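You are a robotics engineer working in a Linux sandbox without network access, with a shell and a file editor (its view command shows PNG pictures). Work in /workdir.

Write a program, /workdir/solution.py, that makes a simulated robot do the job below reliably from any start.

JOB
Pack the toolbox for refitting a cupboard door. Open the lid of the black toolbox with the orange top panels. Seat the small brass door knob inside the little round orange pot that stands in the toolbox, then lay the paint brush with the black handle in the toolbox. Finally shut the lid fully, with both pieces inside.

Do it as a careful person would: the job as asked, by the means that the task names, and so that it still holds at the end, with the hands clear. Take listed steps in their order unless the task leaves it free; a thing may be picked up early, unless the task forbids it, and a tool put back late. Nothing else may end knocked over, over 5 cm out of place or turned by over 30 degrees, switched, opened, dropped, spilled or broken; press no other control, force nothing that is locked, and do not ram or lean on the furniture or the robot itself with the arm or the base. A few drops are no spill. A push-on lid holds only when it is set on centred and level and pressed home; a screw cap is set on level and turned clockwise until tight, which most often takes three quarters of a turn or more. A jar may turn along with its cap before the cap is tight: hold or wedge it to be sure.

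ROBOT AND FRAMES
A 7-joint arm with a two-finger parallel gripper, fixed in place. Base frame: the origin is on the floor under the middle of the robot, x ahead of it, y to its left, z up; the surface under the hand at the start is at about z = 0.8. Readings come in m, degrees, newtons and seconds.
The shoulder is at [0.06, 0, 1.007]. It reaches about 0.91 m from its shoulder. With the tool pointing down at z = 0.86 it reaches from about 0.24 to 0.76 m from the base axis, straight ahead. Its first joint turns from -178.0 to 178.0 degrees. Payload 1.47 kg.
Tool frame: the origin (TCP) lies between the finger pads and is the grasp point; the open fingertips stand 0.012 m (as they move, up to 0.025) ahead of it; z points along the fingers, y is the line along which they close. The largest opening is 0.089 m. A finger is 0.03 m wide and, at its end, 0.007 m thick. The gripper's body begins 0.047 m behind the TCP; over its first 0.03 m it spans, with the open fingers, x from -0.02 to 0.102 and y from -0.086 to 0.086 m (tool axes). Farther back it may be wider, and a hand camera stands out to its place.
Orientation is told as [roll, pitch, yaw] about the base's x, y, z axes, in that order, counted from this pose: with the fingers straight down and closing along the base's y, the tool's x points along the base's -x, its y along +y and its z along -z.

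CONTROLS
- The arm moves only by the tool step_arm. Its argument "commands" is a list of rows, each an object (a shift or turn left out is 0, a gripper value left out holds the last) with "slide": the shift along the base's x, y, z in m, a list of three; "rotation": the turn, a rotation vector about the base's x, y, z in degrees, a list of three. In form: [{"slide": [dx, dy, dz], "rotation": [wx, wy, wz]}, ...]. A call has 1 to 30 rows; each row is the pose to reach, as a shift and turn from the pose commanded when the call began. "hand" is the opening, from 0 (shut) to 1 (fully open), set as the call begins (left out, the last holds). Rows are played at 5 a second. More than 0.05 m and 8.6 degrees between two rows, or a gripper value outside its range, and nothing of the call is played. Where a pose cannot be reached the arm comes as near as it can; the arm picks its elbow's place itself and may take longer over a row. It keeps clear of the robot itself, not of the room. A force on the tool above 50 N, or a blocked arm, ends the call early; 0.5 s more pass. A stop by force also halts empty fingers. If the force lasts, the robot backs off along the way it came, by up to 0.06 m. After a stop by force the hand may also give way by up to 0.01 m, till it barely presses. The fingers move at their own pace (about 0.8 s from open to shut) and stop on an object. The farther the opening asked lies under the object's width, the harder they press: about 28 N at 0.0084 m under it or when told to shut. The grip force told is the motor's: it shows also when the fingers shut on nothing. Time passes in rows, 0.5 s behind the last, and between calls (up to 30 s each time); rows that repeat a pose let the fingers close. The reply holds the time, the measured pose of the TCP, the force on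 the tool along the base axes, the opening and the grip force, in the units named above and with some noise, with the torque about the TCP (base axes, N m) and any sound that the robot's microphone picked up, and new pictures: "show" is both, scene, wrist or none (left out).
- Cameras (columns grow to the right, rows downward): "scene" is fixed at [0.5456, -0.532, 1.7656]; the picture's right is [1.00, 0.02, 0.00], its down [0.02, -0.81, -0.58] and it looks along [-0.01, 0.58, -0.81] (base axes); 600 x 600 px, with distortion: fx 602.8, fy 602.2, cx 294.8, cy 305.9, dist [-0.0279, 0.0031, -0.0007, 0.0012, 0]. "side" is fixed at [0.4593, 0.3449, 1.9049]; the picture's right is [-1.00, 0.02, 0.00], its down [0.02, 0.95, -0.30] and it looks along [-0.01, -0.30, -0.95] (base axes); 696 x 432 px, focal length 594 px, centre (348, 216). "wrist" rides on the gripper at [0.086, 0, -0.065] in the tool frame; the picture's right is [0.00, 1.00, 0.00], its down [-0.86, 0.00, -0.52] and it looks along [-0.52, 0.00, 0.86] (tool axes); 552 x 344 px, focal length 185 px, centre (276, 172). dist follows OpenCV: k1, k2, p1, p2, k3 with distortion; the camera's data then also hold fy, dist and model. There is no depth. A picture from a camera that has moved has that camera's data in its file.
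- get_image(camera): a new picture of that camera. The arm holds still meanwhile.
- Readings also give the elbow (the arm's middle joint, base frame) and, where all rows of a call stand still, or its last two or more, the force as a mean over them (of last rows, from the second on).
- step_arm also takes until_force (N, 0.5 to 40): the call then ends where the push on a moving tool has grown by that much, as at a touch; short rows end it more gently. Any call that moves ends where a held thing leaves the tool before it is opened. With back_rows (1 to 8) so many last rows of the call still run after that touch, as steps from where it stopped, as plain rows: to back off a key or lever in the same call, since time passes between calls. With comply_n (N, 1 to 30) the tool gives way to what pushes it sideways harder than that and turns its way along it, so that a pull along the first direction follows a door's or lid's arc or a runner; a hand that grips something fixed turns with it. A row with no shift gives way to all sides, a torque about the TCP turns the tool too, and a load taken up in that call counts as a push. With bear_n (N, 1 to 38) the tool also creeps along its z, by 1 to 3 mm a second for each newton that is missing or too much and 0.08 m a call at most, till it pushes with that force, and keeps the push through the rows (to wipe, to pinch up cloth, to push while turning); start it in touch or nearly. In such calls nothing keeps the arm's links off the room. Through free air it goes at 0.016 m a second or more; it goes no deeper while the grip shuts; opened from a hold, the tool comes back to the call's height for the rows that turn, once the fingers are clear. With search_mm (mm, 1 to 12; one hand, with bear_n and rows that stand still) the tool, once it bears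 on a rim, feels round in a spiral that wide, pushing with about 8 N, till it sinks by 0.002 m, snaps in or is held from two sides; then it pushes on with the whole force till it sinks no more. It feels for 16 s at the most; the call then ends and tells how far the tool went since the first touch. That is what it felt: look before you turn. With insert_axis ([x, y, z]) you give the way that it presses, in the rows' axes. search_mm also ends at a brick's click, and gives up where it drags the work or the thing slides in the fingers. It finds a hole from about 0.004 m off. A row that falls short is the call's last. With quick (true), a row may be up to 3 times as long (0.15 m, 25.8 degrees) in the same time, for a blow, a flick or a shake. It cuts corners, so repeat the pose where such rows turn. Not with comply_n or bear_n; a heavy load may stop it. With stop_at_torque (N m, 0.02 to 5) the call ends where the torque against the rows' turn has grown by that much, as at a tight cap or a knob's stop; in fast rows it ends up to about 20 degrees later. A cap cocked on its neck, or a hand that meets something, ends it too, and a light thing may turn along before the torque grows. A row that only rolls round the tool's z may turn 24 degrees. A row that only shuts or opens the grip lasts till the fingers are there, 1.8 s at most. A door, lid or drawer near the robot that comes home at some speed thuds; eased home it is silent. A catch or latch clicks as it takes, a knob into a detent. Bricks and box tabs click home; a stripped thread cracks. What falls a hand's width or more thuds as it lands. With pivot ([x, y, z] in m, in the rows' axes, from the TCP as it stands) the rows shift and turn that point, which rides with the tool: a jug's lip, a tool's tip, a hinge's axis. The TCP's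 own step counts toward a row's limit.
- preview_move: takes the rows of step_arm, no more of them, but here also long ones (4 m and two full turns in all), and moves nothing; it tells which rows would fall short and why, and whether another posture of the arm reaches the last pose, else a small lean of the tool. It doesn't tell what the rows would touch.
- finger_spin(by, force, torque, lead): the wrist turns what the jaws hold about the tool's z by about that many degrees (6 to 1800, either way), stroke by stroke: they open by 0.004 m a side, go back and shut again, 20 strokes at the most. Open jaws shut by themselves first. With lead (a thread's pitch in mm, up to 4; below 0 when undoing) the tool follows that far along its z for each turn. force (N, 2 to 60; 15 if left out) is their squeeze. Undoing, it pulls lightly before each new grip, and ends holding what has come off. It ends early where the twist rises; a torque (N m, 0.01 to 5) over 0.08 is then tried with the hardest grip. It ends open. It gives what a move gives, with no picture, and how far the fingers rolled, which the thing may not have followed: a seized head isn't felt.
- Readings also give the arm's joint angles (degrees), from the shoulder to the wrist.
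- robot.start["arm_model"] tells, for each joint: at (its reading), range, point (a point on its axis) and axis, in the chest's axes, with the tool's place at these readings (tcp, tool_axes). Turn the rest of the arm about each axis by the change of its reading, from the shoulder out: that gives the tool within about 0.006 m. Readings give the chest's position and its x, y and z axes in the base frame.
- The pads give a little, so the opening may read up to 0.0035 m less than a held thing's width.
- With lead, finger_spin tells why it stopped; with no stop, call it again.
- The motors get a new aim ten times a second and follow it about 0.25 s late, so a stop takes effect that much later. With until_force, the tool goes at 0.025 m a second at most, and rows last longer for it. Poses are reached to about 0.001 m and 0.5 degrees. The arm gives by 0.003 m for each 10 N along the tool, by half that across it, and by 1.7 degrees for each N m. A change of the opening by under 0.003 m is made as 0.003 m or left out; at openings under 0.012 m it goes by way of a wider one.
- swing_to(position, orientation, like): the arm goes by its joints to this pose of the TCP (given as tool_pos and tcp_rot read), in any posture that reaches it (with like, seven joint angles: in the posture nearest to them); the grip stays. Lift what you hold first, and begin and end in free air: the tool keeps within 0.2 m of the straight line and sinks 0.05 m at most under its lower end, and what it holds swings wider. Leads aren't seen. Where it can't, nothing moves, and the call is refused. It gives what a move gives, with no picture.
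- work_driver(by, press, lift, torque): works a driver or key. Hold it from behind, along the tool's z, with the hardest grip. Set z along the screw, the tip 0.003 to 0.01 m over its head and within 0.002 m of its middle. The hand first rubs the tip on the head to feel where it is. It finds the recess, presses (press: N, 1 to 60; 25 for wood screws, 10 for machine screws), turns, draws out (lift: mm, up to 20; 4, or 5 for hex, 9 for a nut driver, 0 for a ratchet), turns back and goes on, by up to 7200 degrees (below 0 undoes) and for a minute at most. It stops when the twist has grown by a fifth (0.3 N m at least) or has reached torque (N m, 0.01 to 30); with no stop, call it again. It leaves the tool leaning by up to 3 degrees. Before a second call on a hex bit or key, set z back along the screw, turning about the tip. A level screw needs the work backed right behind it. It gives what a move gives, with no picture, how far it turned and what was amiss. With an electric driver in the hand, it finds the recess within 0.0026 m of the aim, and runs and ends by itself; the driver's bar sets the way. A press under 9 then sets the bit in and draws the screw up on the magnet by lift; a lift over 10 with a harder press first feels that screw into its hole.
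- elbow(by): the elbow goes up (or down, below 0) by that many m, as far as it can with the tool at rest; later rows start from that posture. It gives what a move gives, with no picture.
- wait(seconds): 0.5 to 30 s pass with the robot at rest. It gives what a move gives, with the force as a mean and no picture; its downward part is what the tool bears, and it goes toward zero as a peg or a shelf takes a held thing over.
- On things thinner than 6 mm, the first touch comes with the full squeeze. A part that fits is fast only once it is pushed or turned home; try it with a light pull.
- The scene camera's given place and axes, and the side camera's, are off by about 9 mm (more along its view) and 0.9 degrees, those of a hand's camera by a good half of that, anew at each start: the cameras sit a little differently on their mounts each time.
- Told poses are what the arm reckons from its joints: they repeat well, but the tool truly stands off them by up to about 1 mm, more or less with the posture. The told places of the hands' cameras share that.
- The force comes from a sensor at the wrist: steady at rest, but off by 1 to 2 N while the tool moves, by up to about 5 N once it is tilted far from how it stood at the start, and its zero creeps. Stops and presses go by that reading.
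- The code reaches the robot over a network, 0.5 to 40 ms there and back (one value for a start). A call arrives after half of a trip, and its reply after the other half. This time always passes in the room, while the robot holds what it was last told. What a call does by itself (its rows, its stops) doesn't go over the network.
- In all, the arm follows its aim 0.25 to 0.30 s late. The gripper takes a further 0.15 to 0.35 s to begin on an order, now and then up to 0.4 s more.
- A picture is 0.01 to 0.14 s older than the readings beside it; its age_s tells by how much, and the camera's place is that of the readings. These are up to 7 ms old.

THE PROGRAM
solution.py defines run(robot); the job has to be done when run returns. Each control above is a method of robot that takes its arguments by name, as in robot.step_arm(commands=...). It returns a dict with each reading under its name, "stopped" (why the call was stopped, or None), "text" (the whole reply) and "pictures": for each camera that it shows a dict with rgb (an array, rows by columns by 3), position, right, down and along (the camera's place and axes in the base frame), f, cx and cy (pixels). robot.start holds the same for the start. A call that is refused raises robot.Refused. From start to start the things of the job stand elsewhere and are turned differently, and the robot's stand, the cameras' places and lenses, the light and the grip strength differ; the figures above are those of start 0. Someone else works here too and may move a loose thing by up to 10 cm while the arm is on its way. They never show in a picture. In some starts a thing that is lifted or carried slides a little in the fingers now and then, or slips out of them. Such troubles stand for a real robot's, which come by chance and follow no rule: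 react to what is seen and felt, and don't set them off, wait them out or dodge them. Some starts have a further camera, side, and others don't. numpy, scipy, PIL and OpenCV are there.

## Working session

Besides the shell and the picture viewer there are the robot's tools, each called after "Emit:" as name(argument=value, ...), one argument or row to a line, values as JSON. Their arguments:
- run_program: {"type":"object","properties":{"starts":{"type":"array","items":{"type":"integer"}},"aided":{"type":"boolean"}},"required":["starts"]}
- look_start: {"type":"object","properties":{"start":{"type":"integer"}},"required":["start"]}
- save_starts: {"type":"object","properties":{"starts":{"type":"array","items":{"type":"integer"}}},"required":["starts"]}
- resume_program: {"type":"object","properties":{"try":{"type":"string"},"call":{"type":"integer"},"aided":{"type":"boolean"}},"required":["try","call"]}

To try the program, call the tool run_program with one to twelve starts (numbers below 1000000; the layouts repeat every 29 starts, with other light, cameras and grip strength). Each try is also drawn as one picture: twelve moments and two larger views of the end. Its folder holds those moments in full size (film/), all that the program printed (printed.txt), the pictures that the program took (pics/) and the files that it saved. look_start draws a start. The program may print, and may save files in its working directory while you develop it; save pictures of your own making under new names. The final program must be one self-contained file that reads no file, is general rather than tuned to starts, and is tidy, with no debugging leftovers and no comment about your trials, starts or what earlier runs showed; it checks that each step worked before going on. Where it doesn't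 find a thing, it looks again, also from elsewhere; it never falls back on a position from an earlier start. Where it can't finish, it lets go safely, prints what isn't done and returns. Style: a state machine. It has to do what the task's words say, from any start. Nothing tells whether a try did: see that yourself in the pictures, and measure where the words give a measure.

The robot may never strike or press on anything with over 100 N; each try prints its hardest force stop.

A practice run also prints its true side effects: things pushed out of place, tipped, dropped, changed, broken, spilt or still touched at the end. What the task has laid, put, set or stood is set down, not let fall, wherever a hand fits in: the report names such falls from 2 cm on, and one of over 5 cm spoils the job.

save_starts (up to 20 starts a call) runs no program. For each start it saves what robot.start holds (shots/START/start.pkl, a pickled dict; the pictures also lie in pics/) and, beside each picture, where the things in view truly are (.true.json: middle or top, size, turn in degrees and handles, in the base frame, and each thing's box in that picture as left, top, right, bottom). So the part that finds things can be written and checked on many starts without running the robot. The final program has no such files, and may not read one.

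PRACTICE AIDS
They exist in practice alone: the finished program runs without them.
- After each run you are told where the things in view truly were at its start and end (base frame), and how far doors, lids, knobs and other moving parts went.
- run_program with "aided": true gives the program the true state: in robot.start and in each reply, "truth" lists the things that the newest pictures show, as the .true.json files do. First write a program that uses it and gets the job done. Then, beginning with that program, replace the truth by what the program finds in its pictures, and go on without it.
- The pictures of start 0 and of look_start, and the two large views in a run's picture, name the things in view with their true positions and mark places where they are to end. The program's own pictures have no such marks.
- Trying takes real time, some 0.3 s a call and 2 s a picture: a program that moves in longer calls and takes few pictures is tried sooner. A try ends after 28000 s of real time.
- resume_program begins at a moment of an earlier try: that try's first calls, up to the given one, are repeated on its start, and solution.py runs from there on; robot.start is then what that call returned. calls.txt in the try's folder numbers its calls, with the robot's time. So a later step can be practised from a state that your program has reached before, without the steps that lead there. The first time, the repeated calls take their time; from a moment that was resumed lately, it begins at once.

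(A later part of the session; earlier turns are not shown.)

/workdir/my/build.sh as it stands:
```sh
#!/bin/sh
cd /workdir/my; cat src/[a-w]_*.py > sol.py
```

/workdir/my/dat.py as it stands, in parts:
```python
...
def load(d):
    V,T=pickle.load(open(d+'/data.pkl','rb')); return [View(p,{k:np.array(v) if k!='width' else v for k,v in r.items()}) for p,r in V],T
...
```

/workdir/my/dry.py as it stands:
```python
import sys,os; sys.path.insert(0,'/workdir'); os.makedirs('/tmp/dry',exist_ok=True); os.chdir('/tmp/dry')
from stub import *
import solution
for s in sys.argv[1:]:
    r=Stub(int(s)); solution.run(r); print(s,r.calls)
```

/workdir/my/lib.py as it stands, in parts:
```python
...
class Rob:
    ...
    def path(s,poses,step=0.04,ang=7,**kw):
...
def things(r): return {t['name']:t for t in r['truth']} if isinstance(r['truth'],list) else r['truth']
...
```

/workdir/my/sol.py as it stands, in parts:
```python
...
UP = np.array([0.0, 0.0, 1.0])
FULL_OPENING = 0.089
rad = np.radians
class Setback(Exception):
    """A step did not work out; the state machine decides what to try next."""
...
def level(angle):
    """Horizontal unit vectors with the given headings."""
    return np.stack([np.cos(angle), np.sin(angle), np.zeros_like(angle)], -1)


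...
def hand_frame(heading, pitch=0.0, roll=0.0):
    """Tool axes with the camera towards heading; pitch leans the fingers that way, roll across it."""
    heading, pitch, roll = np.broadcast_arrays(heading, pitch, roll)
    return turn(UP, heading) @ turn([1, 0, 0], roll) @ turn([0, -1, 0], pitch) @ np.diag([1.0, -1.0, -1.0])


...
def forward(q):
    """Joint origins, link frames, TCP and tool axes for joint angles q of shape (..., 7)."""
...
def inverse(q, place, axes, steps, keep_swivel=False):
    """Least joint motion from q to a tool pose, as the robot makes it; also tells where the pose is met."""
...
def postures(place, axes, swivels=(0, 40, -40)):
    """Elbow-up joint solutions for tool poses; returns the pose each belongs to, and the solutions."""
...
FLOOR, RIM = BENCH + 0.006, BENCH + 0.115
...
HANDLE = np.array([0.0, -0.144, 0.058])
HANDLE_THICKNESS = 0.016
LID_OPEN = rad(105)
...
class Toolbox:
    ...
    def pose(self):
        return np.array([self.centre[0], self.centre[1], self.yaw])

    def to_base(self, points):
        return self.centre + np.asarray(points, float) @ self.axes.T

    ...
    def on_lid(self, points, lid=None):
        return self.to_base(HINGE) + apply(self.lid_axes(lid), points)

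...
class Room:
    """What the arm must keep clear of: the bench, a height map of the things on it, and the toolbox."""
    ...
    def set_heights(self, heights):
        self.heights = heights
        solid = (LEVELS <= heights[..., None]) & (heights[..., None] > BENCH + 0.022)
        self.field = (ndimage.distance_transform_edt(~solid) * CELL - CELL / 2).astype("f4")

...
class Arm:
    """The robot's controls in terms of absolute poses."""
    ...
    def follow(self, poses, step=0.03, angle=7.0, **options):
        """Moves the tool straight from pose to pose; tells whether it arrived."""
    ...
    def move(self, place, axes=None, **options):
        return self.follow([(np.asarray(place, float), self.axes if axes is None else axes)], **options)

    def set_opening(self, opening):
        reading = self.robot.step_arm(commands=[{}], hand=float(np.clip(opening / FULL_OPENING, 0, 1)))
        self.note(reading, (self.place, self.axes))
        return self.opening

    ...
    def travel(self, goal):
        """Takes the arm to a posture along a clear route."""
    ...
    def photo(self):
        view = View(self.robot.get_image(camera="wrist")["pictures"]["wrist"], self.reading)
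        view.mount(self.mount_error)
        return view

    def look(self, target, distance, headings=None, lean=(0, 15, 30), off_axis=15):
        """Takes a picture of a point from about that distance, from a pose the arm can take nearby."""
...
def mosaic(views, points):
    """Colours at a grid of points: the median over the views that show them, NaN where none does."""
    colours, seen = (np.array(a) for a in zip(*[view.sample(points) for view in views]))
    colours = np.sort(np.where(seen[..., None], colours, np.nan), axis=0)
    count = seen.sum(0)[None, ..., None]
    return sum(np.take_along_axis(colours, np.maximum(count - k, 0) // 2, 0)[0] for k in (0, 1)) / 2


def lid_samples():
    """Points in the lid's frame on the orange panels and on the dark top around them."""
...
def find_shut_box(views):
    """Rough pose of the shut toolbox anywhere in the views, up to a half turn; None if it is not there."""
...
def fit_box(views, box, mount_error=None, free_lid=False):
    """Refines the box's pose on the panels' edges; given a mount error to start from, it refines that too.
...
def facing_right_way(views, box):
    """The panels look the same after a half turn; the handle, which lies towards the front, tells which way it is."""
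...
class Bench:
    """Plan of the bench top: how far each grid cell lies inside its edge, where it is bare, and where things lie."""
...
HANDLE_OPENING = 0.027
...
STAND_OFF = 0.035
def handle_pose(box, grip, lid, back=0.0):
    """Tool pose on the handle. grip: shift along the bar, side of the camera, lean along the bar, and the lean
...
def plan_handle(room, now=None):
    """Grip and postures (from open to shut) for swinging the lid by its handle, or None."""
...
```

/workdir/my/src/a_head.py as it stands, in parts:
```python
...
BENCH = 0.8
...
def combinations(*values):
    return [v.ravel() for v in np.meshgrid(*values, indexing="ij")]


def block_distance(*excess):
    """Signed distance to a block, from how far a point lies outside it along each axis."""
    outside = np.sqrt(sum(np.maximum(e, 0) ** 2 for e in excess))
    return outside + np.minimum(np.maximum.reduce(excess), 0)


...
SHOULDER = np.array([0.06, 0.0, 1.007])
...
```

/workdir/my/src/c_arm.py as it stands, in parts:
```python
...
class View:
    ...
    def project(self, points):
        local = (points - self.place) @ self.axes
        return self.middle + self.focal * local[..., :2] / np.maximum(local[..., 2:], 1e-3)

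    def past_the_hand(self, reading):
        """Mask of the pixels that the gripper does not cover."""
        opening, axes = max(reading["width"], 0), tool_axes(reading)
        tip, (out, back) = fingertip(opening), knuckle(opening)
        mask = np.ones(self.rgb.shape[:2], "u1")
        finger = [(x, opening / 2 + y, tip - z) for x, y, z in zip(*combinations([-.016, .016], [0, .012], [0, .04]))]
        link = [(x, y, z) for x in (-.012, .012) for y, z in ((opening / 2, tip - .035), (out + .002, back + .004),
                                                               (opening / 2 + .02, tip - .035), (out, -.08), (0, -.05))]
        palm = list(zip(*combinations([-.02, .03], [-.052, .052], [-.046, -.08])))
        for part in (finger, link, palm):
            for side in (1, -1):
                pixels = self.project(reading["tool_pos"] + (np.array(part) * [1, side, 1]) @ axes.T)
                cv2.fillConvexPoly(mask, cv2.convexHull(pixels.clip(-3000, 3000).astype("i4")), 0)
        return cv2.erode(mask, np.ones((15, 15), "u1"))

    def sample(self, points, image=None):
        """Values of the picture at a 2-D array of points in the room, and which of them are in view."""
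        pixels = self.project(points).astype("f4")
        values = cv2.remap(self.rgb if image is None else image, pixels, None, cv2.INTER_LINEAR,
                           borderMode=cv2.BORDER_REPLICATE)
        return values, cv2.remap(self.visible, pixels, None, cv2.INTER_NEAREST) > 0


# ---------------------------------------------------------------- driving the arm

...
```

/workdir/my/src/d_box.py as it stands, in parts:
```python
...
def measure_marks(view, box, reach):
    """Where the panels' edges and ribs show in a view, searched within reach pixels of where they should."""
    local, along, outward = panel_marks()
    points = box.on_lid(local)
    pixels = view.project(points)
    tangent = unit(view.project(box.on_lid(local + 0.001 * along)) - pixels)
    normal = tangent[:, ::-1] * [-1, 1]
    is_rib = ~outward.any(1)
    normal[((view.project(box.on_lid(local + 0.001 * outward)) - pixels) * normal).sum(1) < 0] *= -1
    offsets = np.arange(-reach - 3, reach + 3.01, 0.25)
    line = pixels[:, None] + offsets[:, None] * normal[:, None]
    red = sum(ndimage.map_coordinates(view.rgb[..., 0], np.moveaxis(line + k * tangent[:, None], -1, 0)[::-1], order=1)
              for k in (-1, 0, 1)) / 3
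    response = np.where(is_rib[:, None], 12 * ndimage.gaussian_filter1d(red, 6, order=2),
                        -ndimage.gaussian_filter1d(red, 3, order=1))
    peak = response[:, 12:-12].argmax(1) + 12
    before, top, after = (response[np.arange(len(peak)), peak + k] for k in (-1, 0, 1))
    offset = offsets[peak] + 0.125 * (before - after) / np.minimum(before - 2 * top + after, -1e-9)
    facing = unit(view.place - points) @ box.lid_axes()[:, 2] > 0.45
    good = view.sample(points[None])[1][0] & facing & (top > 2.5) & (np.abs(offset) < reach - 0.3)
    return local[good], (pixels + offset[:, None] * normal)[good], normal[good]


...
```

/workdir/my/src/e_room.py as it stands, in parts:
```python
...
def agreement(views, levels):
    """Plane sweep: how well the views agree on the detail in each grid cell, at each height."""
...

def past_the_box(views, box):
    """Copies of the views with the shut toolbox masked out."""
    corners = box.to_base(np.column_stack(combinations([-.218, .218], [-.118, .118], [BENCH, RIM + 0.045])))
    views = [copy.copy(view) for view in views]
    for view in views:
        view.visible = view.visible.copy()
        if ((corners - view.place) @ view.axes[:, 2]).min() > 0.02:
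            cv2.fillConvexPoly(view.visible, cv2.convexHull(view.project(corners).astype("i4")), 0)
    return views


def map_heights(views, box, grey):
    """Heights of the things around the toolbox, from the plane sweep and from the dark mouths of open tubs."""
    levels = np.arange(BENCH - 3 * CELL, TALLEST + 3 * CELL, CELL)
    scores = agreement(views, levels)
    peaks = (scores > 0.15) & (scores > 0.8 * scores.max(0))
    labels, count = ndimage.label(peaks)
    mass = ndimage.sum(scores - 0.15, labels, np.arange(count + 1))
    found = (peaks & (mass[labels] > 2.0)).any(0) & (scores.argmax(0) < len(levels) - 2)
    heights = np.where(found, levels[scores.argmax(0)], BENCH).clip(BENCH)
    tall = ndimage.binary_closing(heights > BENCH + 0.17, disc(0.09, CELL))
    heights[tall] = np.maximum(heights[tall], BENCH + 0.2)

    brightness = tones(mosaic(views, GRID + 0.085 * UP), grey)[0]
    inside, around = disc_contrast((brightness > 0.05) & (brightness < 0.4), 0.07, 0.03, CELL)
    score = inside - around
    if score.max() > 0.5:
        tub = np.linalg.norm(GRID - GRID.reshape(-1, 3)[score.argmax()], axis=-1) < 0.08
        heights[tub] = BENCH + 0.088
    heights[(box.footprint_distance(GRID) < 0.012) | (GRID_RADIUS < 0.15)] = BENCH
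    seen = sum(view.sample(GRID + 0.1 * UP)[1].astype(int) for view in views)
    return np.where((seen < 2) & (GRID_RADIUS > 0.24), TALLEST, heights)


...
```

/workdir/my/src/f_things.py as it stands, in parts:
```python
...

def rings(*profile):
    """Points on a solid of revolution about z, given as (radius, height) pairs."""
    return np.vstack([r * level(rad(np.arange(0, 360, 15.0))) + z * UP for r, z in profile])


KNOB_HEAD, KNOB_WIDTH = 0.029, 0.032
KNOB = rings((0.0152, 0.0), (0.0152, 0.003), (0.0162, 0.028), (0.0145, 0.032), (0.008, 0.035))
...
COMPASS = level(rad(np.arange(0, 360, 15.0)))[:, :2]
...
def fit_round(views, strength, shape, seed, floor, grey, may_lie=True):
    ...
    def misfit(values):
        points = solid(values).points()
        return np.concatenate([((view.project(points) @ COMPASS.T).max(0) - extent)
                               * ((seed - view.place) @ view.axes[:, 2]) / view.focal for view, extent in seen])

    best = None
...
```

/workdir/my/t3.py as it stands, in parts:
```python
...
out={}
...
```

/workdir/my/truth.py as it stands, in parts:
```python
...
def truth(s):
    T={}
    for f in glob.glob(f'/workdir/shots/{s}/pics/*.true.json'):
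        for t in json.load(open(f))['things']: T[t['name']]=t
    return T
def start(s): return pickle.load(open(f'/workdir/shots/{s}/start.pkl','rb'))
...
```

View /workdir/my/v.png

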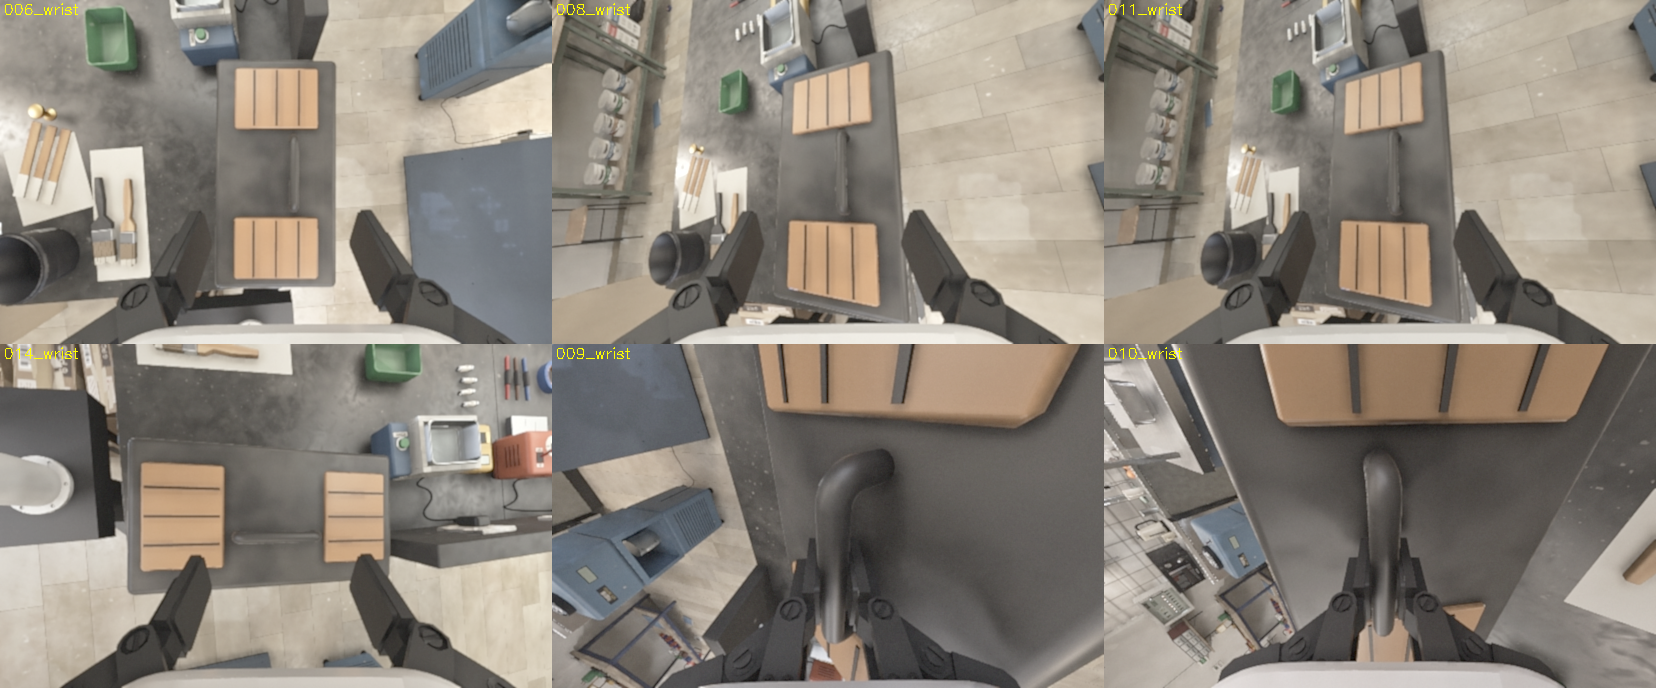

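```bash
cd /workdir/my; df -h /workdir | tail -1; python - <<'E'
s=open('src/d_box.py').read()
s=s.replace('''    offsets = np.arange(-reach - 3, reach + 3.01, 0.25)
    line = pixels[:, None] + offsets[:, None] * normal[:, None]
''','''    offsets = np.arange(-reach - 3, reach + 3.01, 0.25)
    zoom = np.clip(0.22 / np.abs((points - view.place) @ view.axes[:, 2]), 1, 3)[:, None]
    line = pixels[:, None] + offsets[:, None] * (zoom * normal)[:, None]
''').replace("return local[good], (pixels + offset[:, None] * normal)[good], normal[good]","return local[good], (pixels + offset[:, None] * zoom * normal)[good], (normal / zoom)[good]")
open('src/d_box.py','w').write(s)
s=open('src/c_arm.py').read()
s=s.replace('''        return cv2.erode(mask, np.ones((15, 15), "u1"))
''','''        return cv2.erode(mask, np.ones((15, 15), "u1"))

    def without(self, corners):
        """A copy of the view in which the convex solid with these corners is masked out."""
        view, depth = copy.copy(self), (corners - self.place) @ self.axes[:, 2]
        view.visible = self.visible.copy()
        if (depth > 0.02).sum() > 2:
            outline = self.project(corners[depth > 0.02]).clip(-3000, 3000).astype("i4")
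            cv2.fillConvexPoly(view.visible, cv2.convexHull(outline), 0)
        return view
''')
open('src/c_arm.py','w').write(s)
s=open('src/e_room.py').read()
a=s.index("def past_the_box"); b=s.index("def map_heights")
s=s[:a]+'''def past_the_box(views, box):
    corners = box.to_base(np.column_stack(combinations([-.218, .218], [-.118, .118], [BENCH, RIM + 0.045])))
    return [view.without(corners) for view in views]


def past_the_robot(views):
    column = SHOULDER + rings((0.11, -0.3), (0.11, 0.1))
    stand = np.column_stack(combinations([-0.16, 0.18], [-0.15, 0.24], [0.3, 0.75]))
    return [view.without(column).without(stand) for view in views]


'''+s[b:]
s=s.replace("scores = agreement(views, levels)","scores = agreement(past_the_robot(views), levels)")
open('src/e_room.py','w').write(s)
s=open('src/f_things.py').read()
a=s.index("def rings("); b=s.index("KNOB_HEAD,")
r=s[a:b]; s=s[:a]+s[b:]
s=s.replace('''        return np.concatenate([((view.project(points) @ COMPASS.T).max(0) - extent)
                               * ((seed - view.place) @ view.axes[:, 2]) / view.focal for view, extent in seen])
''','''        gaps = []
        for view, extent in seen:
            gap = extent - (view.project(points) @ COMPASS.T).max(0)
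            gaps.append((gap - np.clip(np.median(gap), 0, 3)) * ((seed - view.place) @ view.axes[:, 2]) / view.focal)
        return np.concatenate(gaps)
''')
open('src/f_things.py','w').write(s)
s=open('src/a_head.py').read()
s=s.replace("def block_distance(",r+"def block_distance(")
open('src/a_head.py','w').write(s)
E
./build.sh; python t3.py; python t11.py
```

```text
/dev/vda        252G  2.0G   80G   3% /
29 [  7.  -3. 178.] [  0.4  -1.1 180. ] [ 0.7 -1.4 -0. ] 11.2 14.9 [-2.9 -0.7  9.5 -4.8 -1.   1.5] [ 0.3 -0.5 -0.3 -0.4 -0.2  0.3] 0.6
30 [-2.  1.  2.] [ 2.1 -2.5 -0.1] [ 1.  -1.6 -0.1] 8.7 11.4 [ 0.3 -0.4  0.7  2.9  1.2 -3.8] [-1.2  0.9  0.6  0.   0.7 -1. ] 0.6
32 [4. 7. 2.] [ 1.1  0.6 -0.5] [ 1.7  1.2 -0.4] 7.8 8.0 [  0.2   1.8 -11.8  -7.2   1.   16.2] [-0.6 -0.3 -0.4 -0.2  0.  -1.7] 0.6
37 [ -7.   3. 179.] [ -1.3  -0.3 179.7] [-1.3 -0.2 -0.2] 8.3 9.5 [ -4.   -5.7 -12.    2.9  -1.2   1.2] [-0.1  0.   0.1 -0.3  0.  -0.1] 0.5
39 [-2.  2. -2.] [1.  1.  0.5] [-0.7  0.1  0.4] 7.4 8.8 [ 3.6 -3.6 -5.5  0.  11.9 -4.5] [-0.4  2.1  0.9  0.4 -0.2  0.3] 0.6
40 [-3. -1.  1.] [-2.   2.   0.2] [-0.9  0.7 -0. ] 7.4 8.7 [-3.6  1.1 -2.4  3.2 12.8 -4.7] [ 1.9 -0.6 -0.4 -0.2 -1.7  2.3] 0.6
47 [-2. -5.  2.] [-0.8 -0.2  0.4] [-0.8  0.2  0.4] 4.4 4.3 [-0.7  4.6 -9.   0.6 -0.7 -1.6] [-0.3 -0.4 -0.1 -0.4  0.2 -0.5] 0.5
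50 [ -6.   7. 179.] [  -1.1    1.4 -179.6] [-1.  -0.7  0.3] 10.7 16.5 [ 3.8 -0.5  2.3  1.  -2.2  7.3] [ 2.2 -0.3 -0.4 -0.7 -1.3  2.3] 0.6
54 [-3.  2. -1.] [-0.   0.1  0.2] [-0.3  0.3  0.2] 11.6 13.3 [ 2.7 -4.3  7.  -1.1  6.3  6.5] [-0.  -0.1  0.1 -0.7 -0.2 -0.4] 0.6
56 [  -2.   -6. -179.] [  -2.4    0.8 -179.9] [-0.6 -0.4  0.1] 9.8 12.7 [ 3.6  1.1  7.6  2.  -3.6  7. ] [-2.6  0.2 -0.2  4.1  3.  -1.3] 0.6
29 7 [5. 1.] [-3.6  0.7] True 0.6 | 1 1 [ 1. -1. -2.] [ 3.  1. -2.] [ 1.  -0.3 -0.1] 1.9 2.4 3.0
30 7 [ 2. -1.] [-2.5  1. ] True 0.4 | 1 1 [ 4. -1. -2.] [ 0. -2. -2.] [ 0.7 -1.3 -0.1] 1.9 2.4 3.0
32 12 [ 0. -2.] [-2.2 -0.6] True 0.7 | 1 1 [ 2.  2. -2.] [-1.1 -1.1 -2. ] [ 0.2  0.9 -0.1] 1.9 2.4 3.0
37 16 [-1. -3.] [-0.6 -2.3] True 0.5 | 1 1 [-2.8 -0.5 -2. ] [-0.6 -1.9 -2. ] [-0.6  0.1  0.3] 2.0 2.6 3.1
39 12 [7. 1.] [-1.7 -3.6] True 0.6 | 1 1 [-0.5 -1.7  1. ] [2.1 0.6 1. ] [-0.6  0.6  0.1] 2.1 2.7 3.4
40 9 [1. 2.] [ 0.9 -1.9] True 0.5 | 1 1 [ 0.  3. -1.] [-1.  2. -1.] [-1.   0.7 -0.1] 2.0 2.5 3.2
47 11 [ 4. -4.] [-1.6 -2.3] True 0.5 | 1 1 [-3.  1. -2.] [-1.  0. -2.] [-1.   0.  -0.1] 2.1 2.7 3.3
50 7 [1. 3.] [ 2.1 -2.2] True 0.4 | 1 1 [-1.5 -1.7 -1. ] [-4.9  0.6 -1. ] [-0.9 -1.3  0.9] 2.1 2.7 3.3
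54 10 [ 0. -9.] [-3.2 -2. ] True 0.5 | 1 1 [-1.   2.4 -1. ] [ 2.   2.9 -1. ] [ 0.   0.9 -0.1] 1.9 2.5 3.1
56 12 [-3.  1.] [-2.2 -0.1] True 0.3 | 1 1 [-2.  0. -2.] [-3. -1. -2.] [-0.3 -1.   0.3] 1.9 2.4 3.1
```

View /workdir/my/v.png

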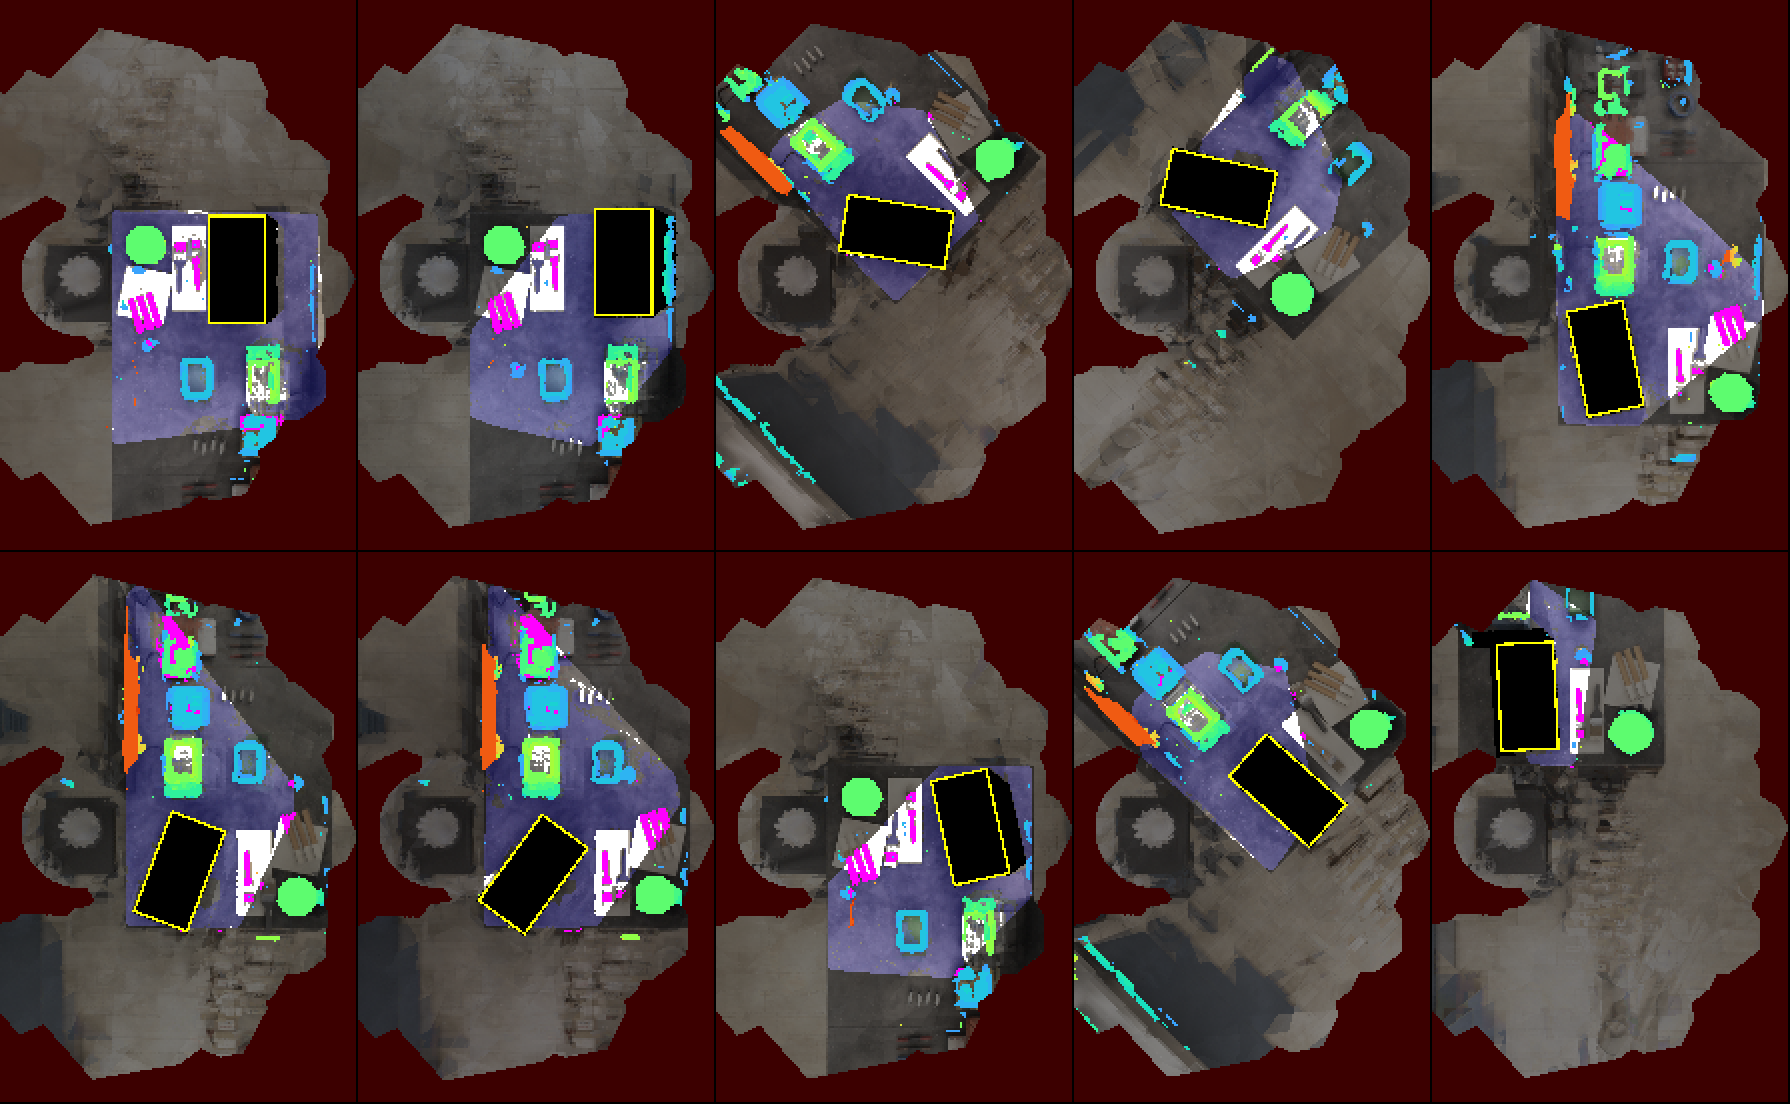

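```bash
cd /workdir/my; cat > src/j_job.py <<'E'


# ---------------------------------------------------------------- the job

class Job:
    """State machine for the job: each state is a method that returns the next state."""

    def __init__(self, robot):
        self.room = Room()
        self.arm = Arm(robot, self.room)
        self.grey = self.bench = None

    @property
    def box(self):
        return self.room.box

    def survey(self):
        """Photographs the bench from three arcs above it, finds the toolbox and maps the other things."""
        arm, views = self.arm, []
        side = 1 if arm.tcp[1] < 0 else -1
        for radius, height, pitch, span, count in ((0.33, 1.25, 20, (-90, 66), 7), (0.62, 1.2, 28, (79, -77), 7),
                                                   (0.42, 1.17, -2, (-70, 70), 5)):
            for azimuth in rad(np.linspace(*span, count))[::side]:
                place = SHOULDER * [1, 1, 0] + radius * level(azimuth) + height * UP
                _, q = postures(place[None], hand_frame(azimuth, rad(pitch))[None], (0,))
                arm.travel(q[np.abs(q[:, 6]).argmin()])
                views.append(arm.photo())
        box = find_shut_box(views)
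        if box is not None:
            box, arm.mount_error = fit_box(views, box, arm.mount_error)
        if box is None:
            raise Setback("the toolbox was not found")
        self.room.box = box
        close = [arm.look(box.on_lid(HANDLE * [0, 0.8, 0.7]), 0.27, box.yaw + rad(np.array(headings)))
                 for headings in ([90, -90], [35, -35, 145, -145])]
        fitted, arm.mount_error = fit_box(views + close, box, arm.mount_error)
        self.room.box, _ = facing_right_way(views + close, fitted or box)
        self.grey = np.nanmedian(mosaic(views, self.box.on_lid(lid_samples()[1])[None])[0], 0)
        self.bench = Bench(views, self.box, self.grey)
        self.room.set_heights(self.bench.heights)
        return self.open_lid

    def take_handle(self, grip, posture):
        arm, box = self.arm, self.box
        arm.set_opening(HANDLE_OPENING)
        arm.travel(posture)
        seen, _ = fit_box([arm.photo()], box, free_lid=box.lid > 0)
        log('standoff fit', None if seen is None else (1000 * (seen.on_lid(HANDLE) - box.on_lid(HANDLE)), np.degrees([seen.yaw - box.yaw, seen.lid])))
        arm.move(*handle_pose(box, grip, box.lid, STAND_OFF))
        if not arm.move(*handle_pose(box, grip, box.lid), until_force=10):
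            raise Setback("the fingers met something short of the handle")
        if abs(arm.set_opening(0.011) - HANDLE_THICKNESS) > 0.004:
            raise Setback("the fingers missed the handle")

    def swing_lid(self, grip, goal):
        arm, box = self.arm, self.box
        angles = np.linspace(box.lid, goal, 22)[1:]
        if not arm.follow([handle_pose(box, grip, lid) for lid in angles], until_force=22):
            raise Setback("the lid did not swing freely")
        box.lid = goal
        arm.set_opening(HANDLE_OPENING)
        arm.move(*handle_pose(box, grip, goal, STAND_OFF))
        seen, _ = fit_box([arm.photo()], box, free_lid=True)
        log('after fit', None if seen is None else (1000 * (seen.on_lid(HANDLE) - box.on_lid(HANDLE)), np.degrees([seen.yaw - box.yaw, seen.lid])))

    def open_lid(self):
        plan = plan_handle(self.room, self.arm.q)
        if plan is None:
            print('no plan')
            return None
        grip, track, cost = plan
        log('grip', np.round(grip * [1000, 57.3, 57.3, 57.3, 57.3]), cost)
        self.take_handle(grip, track[-1])
        self.swing_lid(grip, LID_OPEN)
        return self.inspect

    def inspect(self):
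        self.arm.set_opening(FULL_OPENING)
        for x in (-0.09, 0.09):
            self.arm.look(self.box.to_base([x, -0.01, FLOOR]), 0.3)
        return self.shut_lid

    def shut_lid(self):
        plan = plan_handle(self.room, self.arm.q)
        grip, track, _ = plan
        self.take_handle(grip, track[0])
        self.swing_lid(grip, 0.0)
        return None


def run(robot):
    job = Job(robot)
    state = job.survey
    for _ in range(10):
        if state is None:
            break
        log('STATE', state.__name__)
        try:
            state = state()
        except Setback as trouble:
            print(state.__name__, trouble)
            break
E
cat > src/x_dev.py <<'E'


import pickle, faulthandler, time, traceback
LOG=[]; SHOTS=[]; TRUTH=[]; NOW=['']
np.set_printoptions(precision=3,suppress=True,linewidth=200)
def log(*a):
    if a[0]=='STATE': NOW[0]=a[1]
    s=' '.join(str(x) for x in a); LOG.append(s); open('log.txt','a').write(s+'\n')
class Spy:
    def __init__(s,r): s.r=r; s.start=r.start; s.Refused=r.Refused; s.n=0; s.last=r.start
    def __getattr__(s,name):
        f=getattr(s.r,name)
        def g(**k):
            s.n+=1
            try: o=f(**k)
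            except s.r.Refused as e: log('  #%d %s REFUSED %s'%(s.n,name,str(e)[:150])); raise
            if name=='get_image':
                p=dict(o['pictures']['wrist']); p['rgb']=cv2.imencode('.png',np.asarray(p['rgb']))[1]
                SHOTS.append((NOW[0],p,{x:s.last[x] for x in ('tool_pos','tcp_rot','width','joint angles')},o.get('truth'))); log('  #%d photo %d'%(s.n,len(SHOTS)-1))
            else:
                s.last=o; heard=[l for l in o['text'].split('\n') if 'heard' in l]
                if name!='swing_to' or o['stopped'] or heard:
                    log('  #%d t%.0f %s'%(s.n,o['t'],name),len(k.get('commands',[])),{a:round(b,3) for a,b in k.items() if isinstance(b,(int,float))},np.array(o['tool_pos']),'w%.4f'%o['width'],'F',np.round(o['wrist_force'],1),o['stopped'] or '',*heard)
            return o
        return g
_run=run
def run(robot):
    faulthandler.dump_traceback_later(2400,exit=True); t0=time.time(); spy=Spy(robot); J=[]
    init=Job.__init__
    def keep(self,r): J.append(self); init(self,r)
    Job.__init__=keep
    try: _run(spy)
    except Exception: print(traceback.format_exc()[-700:])
    Job.__init__=init
    j=J[0]
    pickle.dump(dict(shots=SHOTS,mount=j.arm.mount_error,box=None if j.box is None else j.box.pose(),grey=j.grey,bench=None if j.bench is None else j.bench.__dict__),open('data.pkl','wb'))
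    print('%.0f s real, %.0f sim'%(time.time()-t0,spy.last['t']))
    faulthandler.cancel_dump_traceback_later()
E
cat > mk.sh <<'E'
#!/bin/sh
cd /workdir/my; cat src/[a-w]_*.py > sol.py; cat sol.py src/x_dev.py > /workdir/solution.py; python -m py_compile /workdir/solution.py
E
chmod +x mk.sh; rm src/x_collect.py; ./mk.sh
cat > stub.py <<'E'
import sys; sys.path.insert(0,'/workdir/my')
import numpy as np, pickle, glob, cv2
import sol, truth
from scipy.spatial.transform import Rotation as Rot
class Stub:
    """kinematic stub; pictures are those of a recorded run taken nearest to the present pose"""
    class Refused(Exception): pass
    def __init__(s,n):
        s.start=truth.start(n); s.q=np.radians(s.start['joint angles']); s.w=0.0888; s.t=0; s.calls=0
        s.V=pickle.load(open('/workdir/runs/015_start%d/data.pkl'%n,'rb'))[0]
    def rep(s):
        s.calls+=1; assert s.calls<3000
        _,_,p,R=sol.forward(s.q); return {'t':s.t,'tool_pos':p,'tcp_rot':Rot.from_matrix(R@sol.HAND_DOWN).as_euler('xyz',degrees=True),'joint angles':np.degrees(s.q),'stopped':None,'text':'','width':s.w,'wrist_force':[0,0,0],'grasp_force':0,'ft_torque':[0,0,0]}
    def step_arm(s,commands,hand=None,**k):
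        _,_,p,Rm=sol.forward(s.q); assert len(commands)<=30
        if hand is not None: s.w=max(hand*0.089,0.016)
        for r in commands: s.q,_=sol.inverse(s.q,p+r.get('slide',[0,0,0]),Rot.from_rotvec(r.get('rotation',[0,0,0]),degrees=True).as_matrix()@Rm,4); s.t+=.2
        s.t+=.5
        return s.rep()
    def swing_to(s,position,orientation,like): s.q=np.radians(like); s.t+=1.5; return s.rep()
    def wait(s,seconds): s.t+=seconds; return s.rep()
    def get_image(s,camera):
        p=sol.forward(s.q)[2]
        return {'pictures':{'wrist':min(s.V,key=lambda v:np.linalg.norm(v[1]['tool_pos']-p))[0]}}
E
timeout 500 python dry.py 32 37; cat /tmp/dry/log.txt | grep -v photo | tail -30
```

```text
5 s real, 78 sim
32 54
no plan
4 s real, 40 sim
37 27
STATE survey
STATE open_lid
grip [  0.   0. -15.   0.   0.] 0.12229568238275285
  #49 t41 step_arm 1 {'hand': 0.303} [ 0.503 -0.134  1.141] w0.0270 F [0 0 0] 
standoff fit (array([ 0.262,  0.026, -0.   ]), array([0.061, 0.   ]))
  #53 t45 step_arm 1 {} [ 0.475 -0.205  1.023] w0.0270 F [0 0 0] 
  #54 t46 step_arm 2 {'until_force': 10} [ 0.467 -0.207  0.989] w0.0270 F [0 0 0] 
  #55 t47 step_arm 1 {'hand': 0.124} [ 0.467 -0.207  0.989] w0.0160 F [0 0 0] 
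  #56 t51 step_arm 21 {'until_force': 22} [0.425 0.041 1.037] w0.0160 F [0 0 0] 
  #57 t52 step_arm 1 {'hand': 0.303} [0.425 0.041 1.037] w0.0270 F [0 0 0] 
  #58 t53 step_arm 2 {} [0.428 0.075 1.029] w0.0270 F [0 0 0] 
after fit None
STATE inspect
  #60 t54 step_arm 1 {'hand': 1.0} [0.428 0.075 1.029] w0.0890 F [0 0 0] 
STATE shut_lid
  #69 t63 step_arm 1 {'hand': 0.303} [ 0.492 -0.14   1.02 ] w0.0270 F [0 0 0] 
standoff fit None
  #75 t70 step_arm 1 {} [0.428 0.075 1.029] w0.0270 F [0 0 0] 
  #76 t71 step_arm 2 {'until_force': 10} [0.425 0.041 1.037] w0.0270 F [0 0 0] 
  #77 t72 step_arm 1 {'hand': 0.124} [0.425 0.041 1.037] w0.0160 F [0 0 0] 
  #78 t76 step_arm 21 {'until_force': 22} [ 0.467 -0.207  0.989] w0.0160 F [0 0 0] 
  #79 t77 step_arm 1 {'hand': 0.303} [ 0.467 -0.207  0.989] w0.0270 F [0 0 0] 
  #80 t78 step_arm 2 {} [ 0.475 -0.205  1.023] w0.0270 F [0 0 0] 
after fit (array([ 0.282, -0.029, -0.376]), array([ 0.061, -0.149]))
STATE survey
STATE open_lid
```

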